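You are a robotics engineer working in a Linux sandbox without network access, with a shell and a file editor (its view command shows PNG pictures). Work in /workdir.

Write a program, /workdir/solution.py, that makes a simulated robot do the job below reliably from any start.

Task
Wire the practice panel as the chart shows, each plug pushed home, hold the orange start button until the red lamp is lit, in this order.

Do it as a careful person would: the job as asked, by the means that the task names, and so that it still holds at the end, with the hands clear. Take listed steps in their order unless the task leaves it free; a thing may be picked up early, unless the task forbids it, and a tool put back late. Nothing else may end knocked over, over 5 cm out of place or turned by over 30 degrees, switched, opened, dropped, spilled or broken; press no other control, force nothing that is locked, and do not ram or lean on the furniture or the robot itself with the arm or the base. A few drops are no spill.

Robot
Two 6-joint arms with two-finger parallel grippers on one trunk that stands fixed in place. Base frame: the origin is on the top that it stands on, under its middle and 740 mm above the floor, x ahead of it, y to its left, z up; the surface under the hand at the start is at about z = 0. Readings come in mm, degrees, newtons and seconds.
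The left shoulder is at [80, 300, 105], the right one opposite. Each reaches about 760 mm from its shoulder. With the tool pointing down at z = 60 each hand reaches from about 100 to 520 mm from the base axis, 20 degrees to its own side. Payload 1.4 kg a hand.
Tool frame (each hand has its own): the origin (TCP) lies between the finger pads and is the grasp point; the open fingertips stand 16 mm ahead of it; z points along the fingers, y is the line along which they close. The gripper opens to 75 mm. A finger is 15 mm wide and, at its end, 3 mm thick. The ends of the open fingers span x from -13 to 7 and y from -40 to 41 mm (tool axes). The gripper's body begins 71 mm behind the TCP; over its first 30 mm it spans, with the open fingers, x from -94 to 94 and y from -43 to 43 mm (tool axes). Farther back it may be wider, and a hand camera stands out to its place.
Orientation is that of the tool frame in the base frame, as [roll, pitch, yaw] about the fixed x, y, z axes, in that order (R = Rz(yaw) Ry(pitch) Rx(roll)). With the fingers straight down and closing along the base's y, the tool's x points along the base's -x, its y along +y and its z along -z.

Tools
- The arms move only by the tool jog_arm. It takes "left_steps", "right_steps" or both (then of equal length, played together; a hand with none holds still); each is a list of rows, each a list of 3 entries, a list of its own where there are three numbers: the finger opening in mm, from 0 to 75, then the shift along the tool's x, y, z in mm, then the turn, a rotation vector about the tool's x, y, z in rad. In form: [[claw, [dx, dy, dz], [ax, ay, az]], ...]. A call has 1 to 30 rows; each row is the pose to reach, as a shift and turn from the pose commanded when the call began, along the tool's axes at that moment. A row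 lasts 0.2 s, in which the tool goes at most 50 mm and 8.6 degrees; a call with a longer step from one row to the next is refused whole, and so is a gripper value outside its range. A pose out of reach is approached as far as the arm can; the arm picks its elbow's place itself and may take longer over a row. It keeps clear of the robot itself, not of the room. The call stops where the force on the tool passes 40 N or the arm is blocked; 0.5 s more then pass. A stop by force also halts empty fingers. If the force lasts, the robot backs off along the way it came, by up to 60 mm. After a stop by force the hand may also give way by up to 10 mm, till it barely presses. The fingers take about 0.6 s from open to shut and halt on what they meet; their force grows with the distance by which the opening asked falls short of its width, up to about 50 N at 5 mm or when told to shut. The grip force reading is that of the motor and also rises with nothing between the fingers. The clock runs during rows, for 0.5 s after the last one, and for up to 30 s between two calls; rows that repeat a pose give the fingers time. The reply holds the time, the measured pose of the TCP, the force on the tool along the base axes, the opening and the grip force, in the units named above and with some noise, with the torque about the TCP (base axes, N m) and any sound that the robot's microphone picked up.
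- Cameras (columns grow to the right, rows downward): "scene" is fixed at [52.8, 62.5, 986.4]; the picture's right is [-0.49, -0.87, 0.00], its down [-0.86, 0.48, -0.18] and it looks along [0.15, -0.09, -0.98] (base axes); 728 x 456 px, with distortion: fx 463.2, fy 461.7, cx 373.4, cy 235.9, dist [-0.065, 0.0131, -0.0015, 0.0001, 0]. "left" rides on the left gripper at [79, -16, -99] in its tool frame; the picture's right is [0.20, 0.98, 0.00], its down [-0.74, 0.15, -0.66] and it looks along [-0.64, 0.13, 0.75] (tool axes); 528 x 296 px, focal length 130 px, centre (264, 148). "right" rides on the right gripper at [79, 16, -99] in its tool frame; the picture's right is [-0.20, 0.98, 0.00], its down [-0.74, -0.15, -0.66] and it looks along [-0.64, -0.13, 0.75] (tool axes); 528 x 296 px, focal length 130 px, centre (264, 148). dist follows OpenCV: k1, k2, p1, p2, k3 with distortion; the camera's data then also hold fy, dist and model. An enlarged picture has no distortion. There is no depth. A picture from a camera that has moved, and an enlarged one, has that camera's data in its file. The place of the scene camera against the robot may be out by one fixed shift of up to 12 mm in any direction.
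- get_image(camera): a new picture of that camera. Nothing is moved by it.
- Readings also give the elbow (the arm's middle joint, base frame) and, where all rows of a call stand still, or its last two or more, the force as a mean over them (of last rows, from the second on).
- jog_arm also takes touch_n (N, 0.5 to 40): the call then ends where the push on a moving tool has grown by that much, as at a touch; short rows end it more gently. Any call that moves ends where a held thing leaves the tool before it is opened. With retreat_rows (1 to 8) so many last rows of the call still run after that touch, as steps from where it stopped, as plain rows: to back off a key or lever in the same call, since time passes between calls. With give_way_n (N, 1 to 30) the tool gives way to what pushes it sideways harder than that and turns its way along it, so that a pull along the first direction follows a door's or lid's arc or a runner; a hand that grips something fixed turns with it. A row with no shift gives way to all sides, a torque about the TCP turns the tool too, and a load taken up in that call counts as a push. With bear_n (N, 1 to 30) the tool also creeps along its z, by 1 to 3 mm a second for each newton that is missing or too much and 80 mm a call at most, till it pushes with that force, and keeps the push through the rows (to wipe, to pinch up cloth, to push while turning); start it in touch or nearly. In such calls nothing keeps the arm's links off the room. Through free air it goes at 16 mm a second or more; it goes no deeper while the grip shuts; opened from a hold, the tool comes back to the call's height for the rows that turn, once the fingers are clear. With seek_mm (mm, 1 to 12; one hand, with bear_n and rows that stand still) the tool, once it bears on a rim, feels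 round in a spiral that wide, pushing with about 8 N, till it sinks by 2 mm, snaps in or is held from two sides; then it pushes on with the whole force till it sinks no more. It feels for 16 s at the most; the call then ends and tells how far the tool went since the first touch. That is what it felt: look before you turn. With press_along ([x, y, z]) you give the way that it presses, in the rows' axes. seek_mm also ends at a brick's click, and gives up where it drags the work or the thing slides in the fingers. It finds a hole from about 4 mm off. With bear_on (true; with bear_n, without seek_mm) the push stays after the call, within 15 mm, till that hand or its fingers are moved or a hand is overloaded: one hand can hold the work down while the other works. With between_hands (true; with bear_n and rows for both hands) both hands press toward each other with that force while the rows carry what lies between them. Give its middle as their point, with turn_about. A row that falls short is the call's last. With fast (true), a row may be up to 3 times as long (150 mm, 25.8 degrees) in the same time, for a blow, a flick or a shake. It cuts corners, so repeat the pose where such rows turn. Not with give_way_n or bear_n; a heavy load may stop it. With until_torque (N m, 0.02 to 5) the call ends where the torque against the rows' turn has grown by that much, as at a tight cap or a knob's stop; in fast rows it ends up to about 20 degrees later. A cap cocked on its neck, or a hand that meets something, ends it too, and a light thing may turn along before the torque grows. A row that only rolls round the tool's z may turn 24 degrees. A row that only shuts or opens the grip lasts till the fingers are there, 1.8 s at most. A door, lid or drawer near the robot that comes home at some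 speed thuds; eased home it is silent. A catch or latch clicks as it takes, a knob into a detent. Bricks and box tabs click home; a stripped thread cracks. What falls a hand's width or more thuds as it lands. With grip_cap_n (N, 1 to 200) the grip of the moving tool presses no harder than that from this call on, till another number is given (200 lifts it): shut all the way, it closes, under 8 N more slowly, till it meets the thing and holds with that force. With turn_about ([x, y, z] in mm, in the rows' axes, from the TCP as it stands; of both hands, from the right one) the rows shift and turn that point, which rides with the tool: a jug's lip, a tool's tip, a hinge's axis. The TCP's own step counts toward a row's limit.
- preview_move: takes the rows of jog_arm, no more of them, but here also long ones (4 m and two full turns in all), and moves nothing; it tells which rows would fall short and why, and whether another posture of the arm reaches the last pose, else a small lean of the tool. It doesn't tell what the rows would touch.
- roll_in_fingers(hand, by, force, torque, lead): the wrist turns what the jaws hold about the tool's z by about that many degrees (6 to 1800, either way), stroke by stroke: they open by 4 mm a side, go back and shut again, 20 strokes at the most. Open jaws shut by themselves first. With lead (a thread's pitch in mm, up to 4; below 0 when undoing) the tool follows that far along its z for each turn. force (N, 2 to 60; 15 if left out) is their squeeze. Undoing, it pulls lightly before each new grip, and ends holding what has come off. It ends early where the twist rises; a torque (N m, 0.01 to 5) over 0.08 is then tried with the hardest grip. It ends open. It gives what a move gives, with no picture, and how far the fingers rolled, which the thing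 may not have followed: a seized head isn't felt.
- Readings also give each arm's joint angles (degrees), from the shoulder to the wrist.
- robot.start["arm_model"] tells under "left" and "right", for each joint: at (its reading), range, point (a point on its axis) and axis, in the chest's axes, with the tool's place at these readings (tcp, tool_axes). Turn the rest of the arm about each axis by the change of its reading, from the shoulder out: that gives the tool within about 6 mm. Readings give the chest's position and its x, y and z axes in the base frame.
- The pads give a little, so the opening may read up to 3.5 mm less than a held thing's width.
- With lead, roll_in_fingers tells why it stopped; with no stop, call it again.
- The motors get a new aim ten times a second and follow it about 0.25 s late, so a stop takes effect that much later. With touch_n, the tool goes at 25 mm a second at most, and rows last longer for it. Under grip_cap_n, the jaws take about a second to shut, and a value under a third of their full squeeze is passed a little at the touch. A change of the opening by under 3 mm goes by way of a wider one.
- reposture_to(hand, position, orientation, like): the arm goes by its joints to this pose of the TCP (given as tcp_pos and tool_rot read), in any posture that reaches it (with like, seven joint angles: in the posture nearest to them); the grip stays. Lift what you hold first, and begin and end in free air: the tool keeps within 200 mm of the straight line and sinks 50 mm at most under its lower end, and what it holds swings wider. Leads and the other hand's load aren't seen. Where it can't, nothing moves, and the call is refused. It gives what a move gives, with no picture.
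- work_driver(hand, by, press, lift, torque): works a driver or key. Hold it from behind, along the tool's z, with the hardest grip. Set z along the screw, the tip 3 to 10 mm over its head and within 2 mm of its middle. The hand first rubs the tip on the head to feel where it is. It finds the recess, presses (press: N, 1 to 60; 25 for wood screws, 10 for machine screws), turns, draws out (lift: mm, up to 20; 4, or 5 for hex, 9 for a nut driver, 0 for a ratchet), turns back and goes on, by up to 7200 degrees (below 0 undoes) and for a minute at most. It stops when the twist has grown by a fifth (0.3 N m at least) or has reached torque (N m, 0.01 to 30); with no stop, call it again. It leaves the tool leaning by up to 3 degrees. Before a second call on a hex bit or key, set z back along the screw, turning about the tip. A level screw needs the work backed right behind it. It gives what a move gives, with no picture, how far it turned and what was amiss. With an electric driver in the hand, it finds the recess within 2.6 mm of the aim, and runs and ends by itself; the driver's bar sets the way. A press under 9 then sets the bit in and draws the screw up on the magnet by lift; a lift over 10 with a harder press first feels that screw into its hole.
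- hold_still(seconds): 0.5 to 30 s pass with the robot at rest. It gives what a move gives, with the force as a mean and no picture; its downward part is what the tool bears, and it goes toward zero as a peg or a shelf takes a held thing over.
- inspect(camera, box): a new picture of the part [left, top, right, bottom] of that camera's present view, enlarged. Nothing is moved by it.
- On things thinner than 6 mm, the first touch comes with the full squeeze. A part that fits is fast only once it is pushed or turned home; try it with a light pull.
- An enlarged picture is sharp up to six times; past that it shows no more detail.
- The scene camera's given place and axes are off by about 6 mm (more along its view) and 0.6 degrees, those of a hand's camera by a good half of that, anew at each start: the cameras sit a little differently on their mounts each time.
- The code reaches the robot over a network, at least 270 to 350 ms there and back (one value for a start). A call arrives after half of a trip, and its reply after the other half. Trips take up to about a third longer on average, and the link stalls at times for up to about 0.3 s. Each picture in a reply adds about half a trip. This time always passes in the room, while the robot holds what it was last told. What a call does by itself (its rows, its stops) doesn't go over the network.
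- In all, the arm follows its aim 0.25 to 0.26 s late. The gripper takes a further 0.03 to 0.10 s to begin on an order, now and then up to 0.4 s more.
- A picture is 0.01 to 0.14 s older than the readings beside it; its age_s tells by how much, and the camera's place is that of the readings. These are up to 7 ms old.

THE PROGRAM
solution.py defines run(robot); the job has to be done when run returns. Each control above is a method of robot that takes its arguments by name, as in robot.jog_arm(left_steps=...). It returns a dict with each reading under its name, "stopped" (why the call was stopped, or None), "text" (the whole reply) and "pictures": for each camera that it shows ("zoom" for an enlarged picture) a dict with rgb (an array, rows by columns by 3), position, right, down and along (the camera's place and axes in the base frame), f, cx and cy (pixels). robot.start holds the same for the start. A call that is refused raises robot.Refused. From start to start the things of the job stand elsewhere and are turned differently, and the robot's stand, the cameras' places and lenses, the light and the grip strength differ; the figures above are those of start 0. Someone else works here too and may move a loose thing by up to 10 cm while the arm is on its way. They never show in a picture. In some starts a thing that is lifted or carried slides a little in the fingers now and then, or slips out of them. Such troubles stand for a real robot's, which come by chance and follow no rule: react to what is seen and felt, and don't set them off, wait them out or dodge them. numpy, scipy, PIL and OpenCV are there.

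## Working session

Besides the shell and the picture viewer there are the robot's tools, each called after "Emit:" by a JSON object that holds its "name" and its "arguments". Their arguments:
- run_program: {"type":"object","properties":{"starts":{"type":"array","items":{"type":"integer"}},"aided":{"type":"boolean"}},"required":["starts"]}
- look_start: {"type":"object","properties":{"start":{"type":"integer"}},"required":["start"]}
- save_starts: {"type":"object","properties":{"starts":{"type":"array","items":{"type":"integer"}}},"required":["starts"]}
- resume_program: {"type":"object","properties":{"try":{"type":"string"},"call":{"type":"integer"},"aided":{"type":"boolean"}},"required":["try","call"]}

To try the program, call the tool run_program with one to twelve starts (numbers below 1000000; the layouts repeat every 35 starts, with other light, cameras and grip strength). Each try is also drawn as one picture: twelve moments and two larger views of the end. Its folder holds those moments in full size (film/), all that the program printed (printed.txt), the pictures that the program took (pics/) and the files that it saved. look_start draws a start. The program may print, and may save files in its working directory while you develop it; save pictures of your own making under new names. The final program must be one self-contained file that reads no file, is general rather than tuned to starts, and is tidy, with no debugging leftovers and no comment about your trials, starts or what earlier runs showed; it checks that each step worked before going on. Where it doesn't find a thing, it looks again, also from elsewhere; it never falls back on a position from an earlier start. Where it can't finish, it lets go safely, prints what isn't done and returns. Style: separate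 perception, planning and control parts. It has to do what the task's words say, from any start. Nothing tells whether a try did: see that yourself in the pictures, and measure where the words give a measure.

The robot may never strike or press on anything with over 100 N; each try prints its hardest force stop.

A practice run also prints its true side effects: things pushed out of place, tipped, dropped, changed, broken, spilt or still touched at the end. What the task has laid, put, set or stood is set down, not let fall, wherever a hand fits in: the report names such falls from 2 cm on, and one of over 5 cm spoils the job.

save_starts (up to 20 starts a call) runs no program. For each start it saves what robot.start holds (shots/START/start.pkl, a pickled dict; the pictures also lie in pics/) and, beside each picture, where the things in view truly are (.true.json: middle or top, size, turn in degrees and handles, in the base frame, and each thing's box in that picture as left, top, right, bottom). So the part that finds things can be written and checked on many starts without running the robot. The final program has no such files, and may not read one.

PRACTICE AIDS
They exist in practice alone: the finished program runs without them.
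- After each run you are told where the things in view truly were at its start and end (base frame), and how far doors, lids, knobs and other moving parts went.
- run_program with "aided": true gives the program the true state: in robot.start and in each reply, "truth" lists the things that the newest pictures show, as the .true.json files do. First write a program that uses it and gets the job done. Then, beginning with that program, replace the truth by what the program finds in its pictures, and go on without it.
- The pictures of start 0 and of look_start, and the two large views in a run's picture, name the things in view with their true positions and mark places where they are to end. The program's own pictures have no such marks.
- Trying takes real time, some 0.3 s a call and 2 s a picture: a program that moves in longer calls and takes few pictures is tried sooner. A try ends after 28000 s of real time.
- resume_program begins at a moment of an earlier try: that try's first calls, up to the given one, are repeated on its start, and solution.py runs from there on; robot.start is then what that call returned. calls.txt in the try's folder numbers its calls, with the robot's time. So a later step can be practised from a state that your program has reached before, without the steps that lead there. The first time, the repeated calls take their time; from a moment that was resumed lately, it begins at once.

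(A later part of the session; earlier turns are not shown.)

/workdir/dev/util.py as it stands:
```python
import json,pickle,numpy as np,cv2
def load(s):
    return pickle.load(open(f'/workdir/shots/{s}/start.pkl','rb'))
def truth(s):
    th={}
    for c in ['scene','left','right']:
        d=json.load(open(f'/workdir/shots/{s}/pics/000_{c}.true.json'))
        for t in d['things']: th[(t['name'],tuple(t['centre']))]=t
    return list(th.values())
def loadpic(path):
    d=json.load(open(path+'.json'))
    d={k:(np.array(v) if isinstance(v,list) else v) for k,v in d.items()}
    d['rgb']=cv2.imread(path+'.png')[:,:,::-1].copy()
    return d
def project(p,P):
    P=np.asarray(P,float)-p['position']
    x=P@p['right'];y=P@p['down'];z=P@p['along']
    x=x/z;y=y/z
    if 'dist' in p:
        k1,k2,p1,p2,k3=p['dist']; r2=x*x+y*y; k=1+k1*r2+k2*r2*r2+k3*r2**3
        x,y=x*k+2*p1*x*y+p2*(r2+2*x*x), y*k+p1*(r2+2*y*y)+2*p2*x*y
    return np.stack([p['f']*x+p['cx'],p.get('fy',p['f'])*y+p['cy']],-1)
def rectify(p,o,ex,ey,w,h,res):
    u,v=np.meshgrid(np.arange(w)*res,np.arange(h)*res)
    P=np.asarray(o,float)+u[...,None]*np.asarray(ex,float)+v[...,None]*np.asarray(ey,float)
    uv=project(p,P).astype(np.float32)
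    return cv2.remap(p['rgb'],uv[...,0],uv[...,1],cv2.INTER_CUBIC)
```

```bash
cd /workdir && cat parts/g_control.py parts/h_skills.py
```

```text
# ======================================================================================================
# Control
# ======================================================================================================


class Setback(Exception):
    """A step did not work."""


class Rig:
    """Passes calls on to the robot, and keeps its latest readings and the sounds it has heard."""

    def __init__(self, robot):
        self.robot, self.start, self.readings, self.sounds = robot, robot.start, dict(robot.start), []

    def call(self, control, **arguments):
        try:
            reply = getattr(self.robot, control)(**arguments)
        except self.robot.Refused as refusal:
            raise Setback(f'{control} was refused: {refusal}')
        self.readings.update(reply)
        self.sounds += [line for line in reply['text'].splitlines() if line.startswith('heard')]
        return reply

    def heard(self, sound, since):
        return any(sound in line for line in self.sounds[since:])

    def picture(self, camera, whole=None, points=None):
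        """A new picture, enlarged to the given points as far as the whole view has them."""
        if points is None:
            return self.call('get_image', camera=camera)['pictures'][camera]
        pixels = np.clip(whole.project(points), 0, whole.size)
        size = whole.size * np.clip((np.ptp(pixels, axis=0) / whole.size).max(), 1 / 6, 0.98)
        corner = np.clip((pixels.min(0) + pixels.max(0) - size) / 2, 0, whole.size - size)
        box = [int(round(value)) for value in (*corner, *(corner + size))]
        return self.call('inspect', camera=camera, box=box)['pictures']['zoom']


def eased(effort):
    """Rising shares of a move, a row each, that start and end gently and do at most one unit of effort."""
    for count in range(2, 999):
        speeds = np.minimum(1, np.minimum(np.arange(1, count + 1) / 2.5, np.arange(count, 0, -1) ** 1.5 / 6))
        if speeds.sum() >= effort:
            return np.cumsum(speeds) / speeds.sum()


class Arm:
    """One arm. It moves in joint space, with the motors' aim ahead of the joints by their friction."""

    FRICTION = np.array([0.2, 0.5, 0.42, 0.42, 0.35, 0.3])
    ROW_MM, ROW_DEGREES, ROWS = 36.0, 7.0, 30

    def __init__(self, rig, name, robot_pose):
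        self.rig, self.name = rig, name
        self.first_picture = rig.start['pictures'][name]
        self.kinematics = Kinematics(rig.start['arm_model'][name], np.array(rig.start['chest position']))
        self.model = ArmModel(self.kinematics, robot_pose, inv(self.read_tool(rig.start)) @ camera_pose(self.first_picture))
        self.lead, self.opening = np.zeros(6), float(np.clip(self.gap, 0, 75))

    def read_tool(self, readings):
        angles, position = (readings[f'{self.name}_{key}'] for key in ('tool_rot', 'tcp_pos'))
        return pose(Rotation.from_euler('xyz', angles, degrees=True).as_matrix(), position)

    @property
    def q(self):
        return self.kinematics.solve(self.read_tool(self.rig.readings))[0]

    @property
    def unloaded(self):
        """The joint angles that the arm would go to if it pressed on nothing."""
        return self.q + self.lead - self.lead.clip(-self.FRICTION, self.FRICTION)

    @property
    def tool(self):
        return self.model.tool(self.q)

    @property
    def camera(self):
        return self.tool @ self.model.seat

    @property
    def gap(self):
        return self.rig.readings[f'{self.name}_finger_gap']

    def look(self, points=None):
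        picture = self.rig.picture(self.name, View(self.first_picture, self.camera, (0, 0)), points)
        return View(picture, self.camera, self.model.doubt)

    def look_at_hand(self, points):
        """A view of points of the tool's frame, posed in that frame."""
        return View(self.rig.picture(self.name, View(self.first_picture, self.model.seat, (0, 0)), points), self.model.seat, (0, 0))

    def jog(self, changes, **options):
        rows = [[self.opening, change[:3, 3].tolist(), np.radians(rotvec(change[:3, :3])).tolist()] for change in changes]
        return self.rig.call('jog_arm', **{f'{self.name}_steps': rows}, **options)

    def set_fingers(self, opening, **options):
        self.opening = float(opening)
        self.jog([IDENTITY] * 3, **options)

    def move(self, waypoints, pace=1.0, pressing=False, **options):
        """Go through joint angles. Tells whether a force stopped the arm."""
        corners = np.r_[[self.unloaded], waypoints]
        path = np.concatenate([np.linspace(a, b, 2 + int(np.abs(b - a).max()))[1:] for a, b in zip(corners, corners[1:])])
        leads, turned_at = [self.lead.clip(-self.FRICTION, self.FRICTION)], corners[0]
        for q in path:
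            going = np.abs(q - turned_at) > 0.04
            leads.append(np.where(going, np.sign(q - turned_at), leads[-1] / self.FRICTION).clip(-1, 1) * self.FRICTION)
            turned_at = np.where(going, q, turned_at)
        aims = np.r_[corners[:1], path] + leads
        tools = self.kinematics.forward(aims)
        changes = change_between(tools[:-1], tools[1:])
        efforts = np.maximum(length(changes[:, :3]) / self.ROW_DEGREES, length(changes[:, 3:]) / self.ROW_MM) / pace
        done = np.r_[0, np.cumsum(efforts + 1e-9)]
        shares = np.r_[0, eased(done[-1]), 1]
        rows = self.kinematics.forward(np.stack([np.interp(shares * done[-1], done, aim) for aim in aims.T], 1))
        for first in range(1, len(rows), self.ROWS):
            if self.jog(inv(rows[first - 1]) @ rows[first:first + self.ROWS], **options)['stopped']:
                self.lead = np.zeros(6)
                return True
        self.lead = aims[-1] - self.q
        if not pressing:
            slid = np.abs(self.q - corners[0]) > 0.12
            self.lead = np.where(slid & (np.abs(leads[-1]) >= self.FRICTION), leads[-1], self.lead.clip(-self.FRICTION, self.FRICTION))
        return False

    def glide(self, goal, pace=0.4, **options):
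        """Move the tool along a straight line. Tells whether a force stopped it."""
        start = self.model.tool(self.unloaded)
        change = change_between(start, goal)
        shares = np.linspace(0, 1, 2 + int(length(change) / 8))[1:]
        q, margin = self.model.solve(np.array([nudged(start, share * change) for share in shares]))
        if margin[-1] < -2.5:
            raise Setback(f'the {self.name} arm cannot reach its goal')
        return self.move(np.clip(q, *(self.kinematics.limits + [0.3, -0.3]).T), pace, **options)

    def settle(self, goal, point, tolerance, tries=3):
        """Glide until a point of the tool is where the goal pose has it."""
        for _ in range(tries):
            if self.glide(goal):
                raise Setback(f'the {self.name} hand met something')
            if length(apply(self.tool, point) - apply(goal, point)) < tolerance:
                break

    def push(self, direction, force, seek):
        """Bear along a direction, feeling round for a hole, until the tool sinks no more."""
        along = self.tool[:3, :3].T @ direction
        self.jog([IDENTITY] * 5, bear_n=force, seek_mm=seek, press_along=along.tolist())
        self.lead = np.zeros(6)
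# ======================================================================================================
# Skills: what one arm does by sight
# ======================================================================================================


class Worker:
    """An arm with its planner and its camera.

    While it works on a lead, far_end is where the lead's other plug is, and anchor the same if that is seated."""

    def __init__(self, room, arm, other):
        self.room, self.arm, self.planner = room, arm, Planner(room, arm, other)
        self.colour = self.held = self.anchor = self.far_end = None
        self.angle_doubt, self.seats = 0.0, []

    def travel(self, goal, opening=None):
        """Go to a tool pose by a free route."""
        arm = self.arm
        arm.opening, arm.model.fix = arm.opening if opening is None else opening, IDENTITY
        for _ in range(2):
            route = self.planner.route(arm.model.solve(goal)[0], max(arm.gap, arm.opening), self.held, self.anchor)
            if route is None:
                raise Setback(f'the {arm.name} arm has no free route')
            if arm.move(route, 1.0 if self.held is None else 0.7):
                raise Setback(f'the {arm.name} arm met something on its way')
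            if length(arm.tool[:3, 3] - goal[:3, 3]) < 15:
                return
        raise Setback(f'the {arm.name} arm fell short')

    def rest(self, opening=LOOK_OPENING):
        for choice in self.planner.rests()[:4]:
            with suppress(Setback):
                return self.travel(choice.tool, opening)
        raise Setback(f'the {self.arm.name} arm cannot draw back')

    # --- Seeing ---

    def sight_fingers(self):
        """Learn where the camera sits on the hand from the open fingers, until two pictures agree on it."""
        arm = self.arm
        if len(self.seats) < 2 or np.sort(length(np.array(self.seats) - arm.model.seat[:3, 3]))[1] > 0.7:
            seat = find_camera_seat(arm.look_at_hand(cube(FINGER_MARK * [1, 0, 0.7], [1, 60, 22])), arm.gap)
            if seat is not None:
                self.seats.append(seat[:3, 3])
                arm.model.seat = pose(seat[:3, :3], np.median(self.seats, 0))

    def sight_panel(self, points):
        """Look, and learn from the panel where the hand truly is. Gives the view, or None without the panel."""
        view = self.arm.look(points)
        if not locate_on_panel(view):
            return None
        self.arm.model.learn(self.arm.q, view.pose)
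        return view

    def calibrate(self):
        """Learn the camera's seat and the arm's errors from several views of the fingers and the panel."""
        self.sight_fingers()
        for choice in self.planner.unlike(self.planner.outlooks(PANEL_TOP * UP, [130.0, 190.0], 45), 9):
            with suppress(Setback):
                self.travel(choice.tool, WIDE_OPEN)
                self.sight_fingers()
                self.sight_panel(cube(PANEL_TOP * UP, [115, 180, 0]))
            if len(self.arm.model.sightings) >= 4:
                break

    def sight_lying(self, plug, radius):
        """The lying plug that is nearest to where one was, and the other plugs in view."""
        middle = apply(plug, PLUG_MIDDLE)
        view = self.arm.look(disc(middle, radius))
        ignored = unlikely_pixels(view, self.room)
        found = {colour: find_lying_plugs(view, colour, ignored) for colour in LEAD_COLOURS}
        if not found[self.colour]:
            raise Setback(f'no {self.colour} plug lies under the {self.arm.name} hand')
        found[self.colour].sort(key=lambda sighting: length(sighting.middle - middle))
        return found[self.colour].pop(0).pose, [sighting.pose for sighting in sum(found.values(), [])]

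    def check_grip(self):
        if not HELD_GAPS[0] < self.arm.gap < HELD_GAPS[1]:
            self.held = None
            raise Setback(f'the {self.colour} plug is not in the fingers')

    def sight_held(self, view=None):
        """See how the plug lies in the fingers."""
        self.check_grip()
        view = view or self.arm.look_at_hand(cube(PINCH + [12, 0, 10], [36, 12, 30]))
        view.pose = self.arm.model.seat
        sighting = find_held_plug(view, self.colour, self.held, self.angle_doubt)
        if sighting:
            self.held = sighting.pose
        return sighting

    def sight_socket(self, socket):
        """Where the held pin's tip is from the top of a socket, by one picture of both."""
        top = top_of(socket)
        view = self.sight_panel(np.r_[disc(top, 52), apply(self.arm.tool, cube(PINCH, 10))])
        if view is None or not self.sight_held(view):
            raise Setback(f'the {self.colour} plug and socket {socket} are not both in view')
        return apply(self.arm.tool @ self.held, PIN_TIP) - top

    # --- Picking up ---

    def choose_grasp(self, plug, others):
        choices = self.planner.grasps(plug, others, self.anchor)
        if not choices:
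            raise Setback(f'the {self.arm.name} hand cannot take the {self.colour} plug where it lies')
        return min(choices[:40], key=lambda c: c.cost + length(change_between(self.arm.tool, c.tool)[:3]) / 30)

    def approach(self, plug, grasp):
        """Come close over a lying plug, following it by sight. Gives its pose and the grasp."""
        for _ in range(4):
            self.travel(shifted(grasp.tool, 70 * grasp.way), PICK_OPENING)
            before, (plug, others) = grasp, self.sight_lying(plug, 130)
            grasp = self.choose_grasp(plug, others)
            if length(change_between(before.tool, grasp.tool)) < 45:
                self.arm.settle(shifted(grasp.tool, 24 * grasp.way), PINCH, 3)
                before, (plug, others) = grasp, self.sight_lying(plug, 55)
                grasp = self.choose_grasp(plug, others)
                if length(change_between(before.tool, grasp.tool)) < 20:
                    return plug, grasp
        raise Setback(f'the {self.colour} plug does not lie still')

    def pick(self, plug, grasp):
        arm = self.arm
        plug, grasp = self.approach(plug, grasp)
        arm.settle(shifted(grasp.tool, 13 * grasp.way), PINCH, 1.5)
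        arm.glide(shifted(grasp.tool, -9 * grasp.way), 0.15, touch_n=4, pressing=True)
        arm.set_fingers(0, grip_cap_n=200)
        self.held, self.angle_doubt = held_plug(grip_angle(inv(arm.tool) @ plug), HOLD_BACK), 3.0
        self.check_grip()
        arm.glide(shifted(arm.tool, 40 * grasp.way))
        self.sight_held()

    # --- Turning the plug in the fingers ---

    def pivot(self, toward):
        """Turn the plug in a light grip by leading its pin against the panel's wall until it lies flat on it."""
        arm = self.arm
        choices = self.planner.pivots(self.held, [arm.tool[:3, 3], toward], self.far_end, self.anchor)
        if not choices:
            raise Setback('there is no place to turn the plug')
        end, way = choices[0].tool, choices[0].way
        start = self.planner.pivot_start(self.held, end, way)
        self.travel(shifted(start, 45 * UP))
        self.check_grip()
        arm.settle(start, PINCH, 2)
        arm.set_fingers(0, grip_cap_n=2)
        try:
            for beyond in (9, 13, 17, 21, 25):
                before = apply(arm.tool, PINCH)
                arm.glide(shifted(end, -beyond * way), 0.1, pressing=True)
                if (before - apply(arm.tool, PINCH)) @ way < 1.8:
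                    break
            pressed = arm.tool
            arm.glide(shifted(pressed, -4 * way), pressing=True)
        finally:
            arm.set_fingers(0, grip_cap_n=200)
        self.held = held_plug(grip_angle(inv(pressed) @ frame(-UP, way, UP)), length(self.held[:3, 3] - PINCH))
        self.angle_doubt = 2.0
        arm.glide(shifted(arm.tool, 12 * way))
        arm.glide(shifted(arm.tool, 50 * UP))
        self.sight_held()

    def straighten(self, toward):
        """Bring the plug nearly in line with the fingers."""
        for _ in range(5):
            if GRIP_ANGLES[0] < grip_angle(self.held) < GRIP_ANGLES[1]:
                return
            self.pivot(toward)
        raise Setback(f'the {self.colour} plug does not turn in the fingers')

    # --- Plugging in ---

    def line_up(self, socket):
        """Bring the pin's tip just over the socket's hole, with the plug upright."""
        arm, top = self.arm, top_of(socket)
        for step in range(6):
            off = self.sight_socket(socket)
            if length(off[:2]) < 0.6 + 0.1 * step and off[2] < 5.5:
                return
            plug, tip = arm.tool @ self.held, apply(self.held, PIN_TIP)
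            height = 8 if off[2] > 14 else 3.5
            upright = turn_onto(plug[:3, 2], -UP) if height > 5 or angle_between(plug[:3, 2], -UP) > 4 else np.eye(3)
            arm.settle(placed(upright @ arm.tool[:3, :3], tip, top + height * UP), tip, 0.1 + 0.12 * height)

    def learn_from_touch(self):
        """The pin's tip rests on the socket's ring: that tells how far it is from the camera."""
        tool, eye = self.arm.tool, self.arm.camera[:3, 3]
        tip = apply(tool @ self.held, PIN_TIP)
        reach = apply(inv(tool), eye + (tip - eye) * (SOCKET_TOP - 0.3 - eye[2]) / (tip[2] - eye[2])) - PINCH
        self.held = held_plug(np.degrees(np.arctan2(reach[0], reach[2])), length(reach) - PIN_LENGTH)
        self.angle_doubt = 0.3

    def plug_in(self, socket):
        """Lead the pin into the socket and push until the plug is home."""
        arm, rig = self.arm, self.arm.rig
        for attempt in range(5):
            self.line_up(socket)
            since = len(rig.sounds)
            arm.glide(shifted(arm.tool, -15 * UP), 0.1, pressing=True)
            if self.sight_socket(socket)[2] < -4.5 or attempt % 2:
                arm.push(-UP, 14, 4)
                if self.sight_socket(socket)[2] < 3 - PIN_LENGTH and rig.heard('snap', since):
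                    return
            else:
                self.learn_from_touch()
            arm.glide(shifted(arm.tool, 22 * UP))
        raise Setback(f'the {self.colour} plug does not go into socket {socket}')

    def insert(self, socket):
        """Put the held plug into a socket, let go of it and draw back."""
        arm = self.arm
        choices = self.planner.insertions(self.held, socket, self.anchor)
        if not choices:
            raise Setback(f'the {arm.name} hand cannot reach socket {socket}')
        self.travel(shifted(choices[0].tool, (PIN_LENGTH + 30) * UP))
        self.plug_in(socket)
        arm.set_fingers(RELEASE_OPENING)
        self.room.seated[socket], self.held = self.colour, None
        arm.glide(shifted(arm.tool, 60 * UP))
```

```bash
cd /workdir && cat dev/hooks.py dev/x1.py dev/u2.py dev/show.py; ls dev runs | head -120
```

```text
# dev-only logging hooks
G={'n':0,'truth':{}}
def log(*a):
    rig=G.get('rig'); print('[%d %.0fs]'%(G['n'],rig.readings['time'] if rig else 0),*[('%.1f'%x if isinstance(x,(float,np.floating)) else x) for x in a],flush=True)
def setup(rig,room,ws):
    G.update(rig=rig,room=room,ws=ws); t=rig.start.get('truth')
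    if t:
        b=[x for x in t if x['name']=='orange start button']; l=[x for x in t if x['name']=='red run lamp']
        if b and l:
            R=turn(UP,np.float64(l[0]['yaw']+90)); G['W']=inv(pose(R,np.array(b[0]['centre'])*[1,1,0]-R@[48,-25,0]))
def true_poses(c):
    out=[]
    for t in G['rig'].readings.get('truth') or []:
        if t['name']==c+' plug' and 'W' in G:
            a=np.radians(90-t.get('tilt',90)); d=heading(t['yaw']-90.)*np.cos(a)-np.sin(a)*UP; out.append(G['W']@frame(d,UP if a<1.4 else [0,1,0],np.array(t['centre'])+8*d))
    return out
def true_plugs(c): return [np.r_[p[:3,3],bearing(p[:3,2]),np.degrees(np.arcsin(-p[2,2]))].round().tolist() for p in true_poses(c)]
def record(kind,view,w,colour=None):
    d=dict(kind=kind,n=G['n'],rgb=view.rgb,f=view.f,centre=view.centre,pose=view.pose.copy(),doubt=view.doubt,seated=dict(G['room'].seated) if 'room' in G else {},chart=G['room'].chart if 'room' in G else None,true={c:true_poses(c) for c in LEAD_COLOURS},colour=colour)
    if w is not None: d.update(arm=w.arm.name,q=w.arm.q,seat=w.arm.model.seat,held=w.held,colour=w.colour,gap=w.arm.gap)
    d['rgb']=cv2.imencode('.png',view.rgb)[1]
    with open('views.pkl','ab') as f: pickle.dump(d,f)
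_call=Rig.call
def call(self,control,**a):
    G['rig']=self; r=_call(self,control,**a); G['n']+=1
    extra=[l.replace('the commanded pose','cp')[:70] for l in r['text'].split('\n') if not l.startswith(('left_','right_','time','chest','stops so far')) and 'joints allow' not in l and control not in('inspect','get_image')]
    extra=[l for l in extra if 'as much as was asked' not in r['text'] and 'it sank and' not in l and 'sank and bears' not in l and not l.startswith('stopped in row 5 (') or 'heard' in l or 'limit' in l]
    if extra: log('  !',extra)
    return r
Rig.call=call
_look=Arm.look
def look(self,points=None):
    import sys
    v=_look(self,points); f=sys._getframe(1); kind=f.f_code.co_name
    if kind=='sight_panel': kind=f.f_back.f_back.f_code.co_name
    record(kind,v,[w for w in G['ws'] if w.arm is self][0]); return v
Arm.look=look
_look2=Arm.look_at_hand
def look_at_hand(self,points):
    import sys
    v=_look2(self,points); record(sys._getframe(1).f_code.co_name,v,[w for w in G['ws'] if w.arm is self][0]); return v
Arm.look_at_hand=look_at_hand
def wrap(cls,name,after):
    f=getattr(cls,name)
    def g(self,*a,**k):
        r=f(self,*a,**k); after(self,r,*a,**k); return r
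    g.__name__=name; setattr(cls,name,g)
def held_text(h): return 'ang %.1f back %.1f off %s yaw %.1f'%(grip_angle(h),(h[:3,3]-PINCH)@h[:3,2],apply(inv(h),PINCH)[:2],np.degrees(h[1,2]))
_learn=ArmModel.learn
def learn(self,q,camera):
    d=change_between(self.tool(q),camera@inv(self.seat)); _learn(self,q,camera)
    if np.abs(d[3:]).max()>2.5: log('  learn',d)
ArmModel.learn=learn
wrap(Worker,'sight_lying',lambda s,r,*a:log('  lying',np.r_[r[0][:3,3],bearing(r[0][:3,2]),np.degrees(np.arcsin(-r[0][2,2]))],'others',len(r[1]),'true',true_plugs(s.colour)))
def after_held(s,r,*a):
    G['held']='None' if r is None else held_text(r.pose)+' b%.2f p%.2f'%(r.body,r.pin)
    if not a or r is None: log('  held',G['held'],'gap',s.arm.gap)
wrap(Worker,'sight_held',after_held)
wrap(Worker,'learn_from_touch',lambda s,r:log('  TOUCH',held_text(s.held)))
wrap(Worker,'sight_socket',lambda s,r,*a:log('  socket off',r,'lean',angle_between((s.arm.tool@s.held)[:3,2],-UP),G['held']))
wrap(Worker,'sight_panel',lambda s,r,*a:r is None and log('  NO PANEL'))
wrap(Worker,'pivot',lambda s,r,*a:log('pivoted',s.arm.tool[:3,3],true_plugs(s.colour)))
wrap(Worker,'insert',lambda s,r,*a:log('INSERTED',a[0],true_plugs(s.colour)))
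_move=Arm.move
def move(self,waypoints,pace=1.0,pressing=False,**o):
    q0,l0=self.q,self.lead.copy(); r=_move(self,waypoints,pace,pressing,**o)
    with open('moves.pkl','ab') as f: pickle.dump(dict(n=G['n'],arm=self.name,q0=q0,lead=l0,way=np.array(waypoints),q=self.q,pace=pace,pressing=pressing,stopped=r,err=self.tool[:3,3]-self.model.tool(waypoints[-1])[:3,3]),f)
    if pressing: log('  pressed: short by',self.tool[:3,3]-self.model.tool(waypoints[-1])[:3,3],'at',self.tool[:3,3],'F',np.array(self.rig.readings[self.name+'_contact_force']))
    return r
Arm.move=move
import pickle,time,json,os
np.set_printoptions(precision=1,suppress=True,linewidth=200)
WIRING={'red':['+24 V','FUSE 1'],'yellow':['FUSE 2','START 13'],'green':['RUN X1','START 14'],'blue':['RUN X2','0 V']}
exec(open('/workdir/dev/hooks.py').read())
def run(robot):
    rig=Rig(robot); pic=robot.start['pictures']['scene']
    scene=View(pic,camera_pose(pic),(0.7,8)); R=inv(find_panel(scene)); scene.pose=R@scene.pose; scene.doubt=np.repeat([0.7,12],3); locate_on_panel(scene)
    room=Room(R[:3,3],read_chart(scene)[0]); L,Rr=Arm(rig,'left',R),Arm(rig,'right',R); ws=[Worker(room,L,Rr),Worker(room,Rr,L)]
    setup(rig,room,ws)
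    for w in ws: w.rest(WIDE_OPEN)
    for w in ws: w.calibrate(); w.rest(); print(w.arm.name,w.arm.model.errors,np.array(w.seats))
    for colour in COLOURS:
      for attempt in range(4):
        todo=[k for k in WIRING[colour] if k not in room.seated]
        if not todo: break
        socket=todo[0]; done=[k for k in WIRING[colour] if k in room.seated]; anchor=top_of(done[0])+42*UP if done else None
        plugs=[]; seen=[]
        for y in (200,-200):
            v=View(rig.picture('scene',scene,cube(np.array([-20,y,0]),[230,250,0])),scene.pose,(0.3,3)); record('scene',v,None,colour)
            seen+=[t for t in true_poses(colour) if all(length(t[:3,3]-u[:3,3])>3 for u in seen)]
            plugs+=[s.pose for s in find_lying_plugs(v,colour,unlikely_pixels(v,room))]
        log('SEARCH',colour,[np.r_[p[:3,3],bearing(p[:3,2])].round().tolist() for p in plugs],'true',true_plugs(colour))
        if TRUE_SEARCH: plugs=[p for p in seen if p[2,3]<45 or p[2,2]>-0.8]
        opts=[]
        for w in ws:
            w.colour,w.anchor=colour,anchor
            ins=w.planner.insertions(held_plug(31,23),socket,anchor)
            for p in plugs:
                g=w.planner.grasps(p,[],anchor)
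                if g and ins: opts.append((g[0].cost+ins[0].cost+length(p[:3,3]-top_of(socket))/200,w,p,g[0]))
        if not opts: log('no option'); break
        _,w,p,g=min(opts,key=lambda o:o[0]); log('PLAN',w.arm.name,socket,p[:3,3],'angle',grip_angle(inv(g.tool)@p))
        rest=[x for x in plugs if length(x[:3,3]-p[:3,3])>8]; w.far_end=anchor if done else apply(rest[0],[0,0,-42]) if rest else None
        try:
            w.pick(p,g)
            w.straighten(top_of(socket))
            w.insert(socket)
        except Setback as e:
            log('SETBACK',e); w.arm.set_fingers(25); w.held=None; w.arm.glide(shifted(w.arm.tool,30*UP))
        w.anchor=None; w.rest()
    rig.picture('scene',scene,cube(np.array([0,0,50]),[150,250,0])); log('END',room.seated)
COLOURS=('yellow','green','red','blue'); TRUE_SEARCH=True
import sys,time,json,pickle,glob,os
from lib import *
from util import load,truth,loadpic
np.set_printoptions(precision=1,suppress=True,linewidth=200)
def true_panel(s):
    t=truth(s%35)
    b=np.array([x for x in t if x['name']=='orange start button'][0]['centre']); l=[x for x in t if x['name']=='red run lamp'][0]
    R=turn(UP,np.float64(l['yaw']+90)); return pose(R,b*[1,1,0]-R@[48,-25,0])
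def true_plugs(s,c,things=None):
    W=inv(true_panel(s)); out=[]
    for t in (things or truth(s)):
        if t['name']==c+' plug':
            d=heading(t['yaw']-90.); out.append(W@frame(d,UP,np.array(t['centre'])+8*d))
    return out
def draw(view,plug,im,k=1,col=(255,0,255)):
    pts,nr,names=plug_outline(view,plug)
    for p in view.project(apply(plug,pts)): cv2.circle(im,tuple(np.round((p+0.5)*k-0.5).astype(int).tolist()),0 if k==1 else 1,col,-1)
def loadall(path):
    out=[]
    with open(path,'rb') as f:
        while True:
            try: out.append(pickle.load(f))
            except EOFError: return out
def rundir(p): return sorted(glob.glob('/workdir/runs/%s*'%p))[-1]
def views(p): return loadall(rundir(p)+'/views.pkl')
def mkview(d):
    v=View(dict(rgb=cv2.imdecode(d['rgb'],1),f=d['f'],cx=d['centre'][0]+.5,cy=d['centre'][1]+.5),d['pose'].copy(),(1,1)); v.doubt=d['doubt'].copy(); return v
def sheet(ims,cols,labels=None,flip=True,W=None,name='v.png'):
    W=W or min(528,1500//cols); H=W*296//528; out=[]
    for i,im in enumerate(ims):
        if flip and im.shape[1]<600: im=im[::-1,::-1]
        s=min(W/im.shape[1],H/im.shape[0]); im=cv2.resize(im,None,fx=s,fy=s,interpolation=cv2.INTER_AREA if s<1 else cv2.INTER_CUBIC)
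        o=np.zeros((H,W,3),np.uint8); o[:min(H,im.shape[0]),:min(W,im.shape[1])]=im[:H,:W]
        if labels: cv2.putText(o,str(labels[i]),(3,14),0,0.45,(255,0,255),1)
        out.append(o)
    while len(out)%cols: out.append(out[0]*0)
    cv2.imwrite('/workdir/dev/'+name,np.vstack([np.hstack(out[i:i+cols]) for i in range(0,len(out),cols)])[:,:,::-1])
from u2 import *
V=views(sys.argv[1]); cols=int(sys.argv[2]); a=sys.argv[3]
if ',' in a: w=[int(x) for x in a.split(',') if x]; V=[d for d in V if d['n'] in w]
elif a.isdigit(): V=[d for d in V if int(a)<=d['n']<=int(sys.argv[4])]
else: V=[d for d in V if d['kind']==a][:24]
sheet([mkview(d).rgb for d in V],cols,['%d %s'%(d['n'],d['kind']) for d in V])
dev:
__pycache__
ba.py
cal2.pkl
cams.pkl
chart.py
err.py
fr.py
hooks.py
lay.py
lib.py
mont.py
rect.png
rect.py
rect6.png
sheet.py
sheet0.png
sheet1.png
sheet2.png
sheet3.png
sheet4.png
sheet5.png
show.py
shp.py
st.py
t1.py
t10.py
t11.py
t12.py
t13.py
t2.py
t3.py
t4.py
t5.py
t6.py
t7.py
t8.py
t9.py
tab.py
tk.py
u2.py
util.py
v.png
v1.png
x1.py

runs:
003_start6
004_start6
005_start14
006_start34
007_start34
008_start34
009_start34
010_start34
011_start34
012_start15
012_start33
012_start8
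013_start10
014_start34
015_start34
016_start34
017_start34
018_start10
018_start15
018_start8
019_start11
019_start34
019_start8
019_start9
020_start8
```

Emit:
{"name": "run_program", "arguments": {"starts": [8], "aided": true}}

```text
start 8: the program crashed; ended at 1652 s after 808 calls; force stops 1, the hardest at 42 N; side effects: none; picture: runs/021_start8/film.png
truly, at the start (base frame, mm): red lead middle [393.0, 377.0, 3.0]; red plug middle [272.0, 378.0, 6.0], turned -79.0 degrees; red plug middle [281.0, 331.0, 6.0], turned -79.0 degrees; yellow lead middle [410.0, 294.0, 3.0]; yellow plug middle [292.0, 269.0, 6.0], turned -67.0 degrees; yellow plug middle [310.0, 225.0, 6.0], turned -67.0 degrees; green lead middle [415.0, -205.0, 3.0]; green plug middle [305.0, -186.0, 6.0], turned -90.0 degrees; green plug middle [305.0, -234.0, 6.0], turned -90.0 degrees; blue lead middle [321.0, -269.0, 3.0]; blue plug middle [206.0, -223.0, 6.0], turned -95.0 degrees; blue plug middle [202.0, -271.0, 6.0], turned -95.0 degrees; orange start button middle [333.0, -15.0, 62.0], slid to -0.0 (shut 0.0, open 4.0); red run lamp middle [333.0, -65.0, 58.0], turned -90.0 degrees; red pointer knob middle [400.0, 445.0, 16.0], turned -90.0 degrees; steel thumb nut middle [315.0, 485.0, 7.0], turned -90.0 degrees
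truly, at the end (base frame, mm): red lead middle [377.0, 89.0, 33.0]; red plug middle [328.0, 128.0, 59.0], turned 144.0 degrees; red plug middle [325.0, 167.0, 6.0], turned 88.0 degrees; yellow lead middle [285.0, 29.0, 88.0]; yellow plug middle [299.0, -40.0, 58.0], turned -80.0 degrees; yellow plug middle [237.0, 86.0, 63.0], turned 14.0 degrees; green lead middle [358.0, -65.0, 56.0]; green plug middle [326.0, -92.0, 59.0], turned -51.0 degrees; green plug middle [277.0, -65.0, 69.0], turned 119.0 degrees; blue lead middle [297.0, -56.0, 87.0]; blue plug middle [233.0, -65.0, 63.0], turned -13.0 degrees; blue plug middle [261.0, -71.0, 69.0], turned -77.0 degrees; orange start button middle [333.0, -15.0, 62.0], slid to -0.0 (shut 0.0, open 4.0); red run lamp middle [333.0, -65.0, 58.0], turned -90.0 degrees; orange jog button middle [333.0, 37.0, 62.0], slid to -0.0 (shut 0.0, open 4.0); wiring chart middle [584.0, -28.0, 133.0], turned -94.0 degrees
truly, parts that move: orange start button slides from 0 (shut) to 4 (open) mm: -0 at the start, -0 to -0 on the way, -0 at the end; orange jog button slides from 0 (shut) to 4 (open) mm: -0 at the start, -0 to -0 on the way, -0 at the end
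5] lean 3.5 ang 10.9 back 24.0 off [ 0.4 -0.6] yaw -0.7 b0.56 p0.35
[787 1609s]   ! ['heard: snap']
[789 1611s]   socket off [ 8.   7.9 18.4] lean 4.0 ang 10.3 back 24.1 off [ 0.3 -0.6] yaw -0.5 b0.66 p0.00
[793 1617s]   learn [ 1.  -0.8 -0.2  2.   2.   5.2]
[793 1617s]   socket off [ 7.9  8.6 17.8] lean 3.8 ang 9.7 back 24.5 off [ 0.3 -0.6] yaw -0.7 b0.60 p0.00
[796 1623s]   ! ['stopped in row 4 (right hand): the force on the tool passed its limit ']
[796 1623s] SETBACK the right hand met something
[801 1632s] SEARCH blue [[-19.0, -89.0, 58.0, -86.0], [-20.0, -89.0, 58.0, -86.0]] true [[-52.0, -75.0, 55.0, -103.0, 89.0], [-30.0, -82.0, 64.0, -167.0, 38.0]]
[801 1632s] PLAN left RUN X2 [-30.1 -82.4  64.1] angle 36.6
[803 1639s]   lying [-21.7 -93.7  57.8 -74.8   0.6] others 0 true [[-52.0, -75.0, 55.0, -103.0, 89.0], [-30.0, -82.0, 64.0, -167.0, 38.0]]
[805 1645s]   lying [-53.  -72.7  58.7  96.2   1.3] others 1 true [[-52.0, -75.0, 55.0, -103.0, 89.0], [-30.0, -82.0, 64.0, -167.0, 38.0]]
[806 1649s]   ! ['left hand out of reach, approached as far as the arm can: row 6 (row 6']
[807 1649s] SETBACK no blue plug lies under the left hand
Traceback (most recent call last):
  File "solution.py", line 1494, in run
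    w.pick(p,g)
    ~~~~~~^^^^^
  File "solution.py", line 1362, in pick
    plug, grasp = self.approach(plug, grasp)
                  ~~~~~~~~~~~~~^^^^^^^^^^^^^
  File "solution.py", line 1350, in approach
    before, (plug, others) = grasp, self.sight_lying(plug, 130)
                                    ~~~~~~~~~~~~~~~~^^^^^^^^^^^
  File "<string>", line 46, in g
  File "solution.py", line 1311, in sight_lying
    raise Setback(f'no {self.colour} plug lies under the {self.arm.name} hand')
<run_path>.Setback: no blue plug lies under the left hand

During handling of the above exception, another exception occurred:

Traceback (most recent call last):
  File "solution.py", line 1498, in run
    log('SETBACK',e); w.arm.set_fingers(25); w.held=None; w.arm.glide(shifted(w.arm.tool,30*UP))
                                                          ~~~~~~~~~~~^^^^^^^^^^^^^^^^^^^^^^^^^^^
  File "solution.py", line 1221, in glide
    raise Setback(f'the {self.name} arm cannot reach its goal')
<run_path>.Setback: the left arm cannot reach its goal
```

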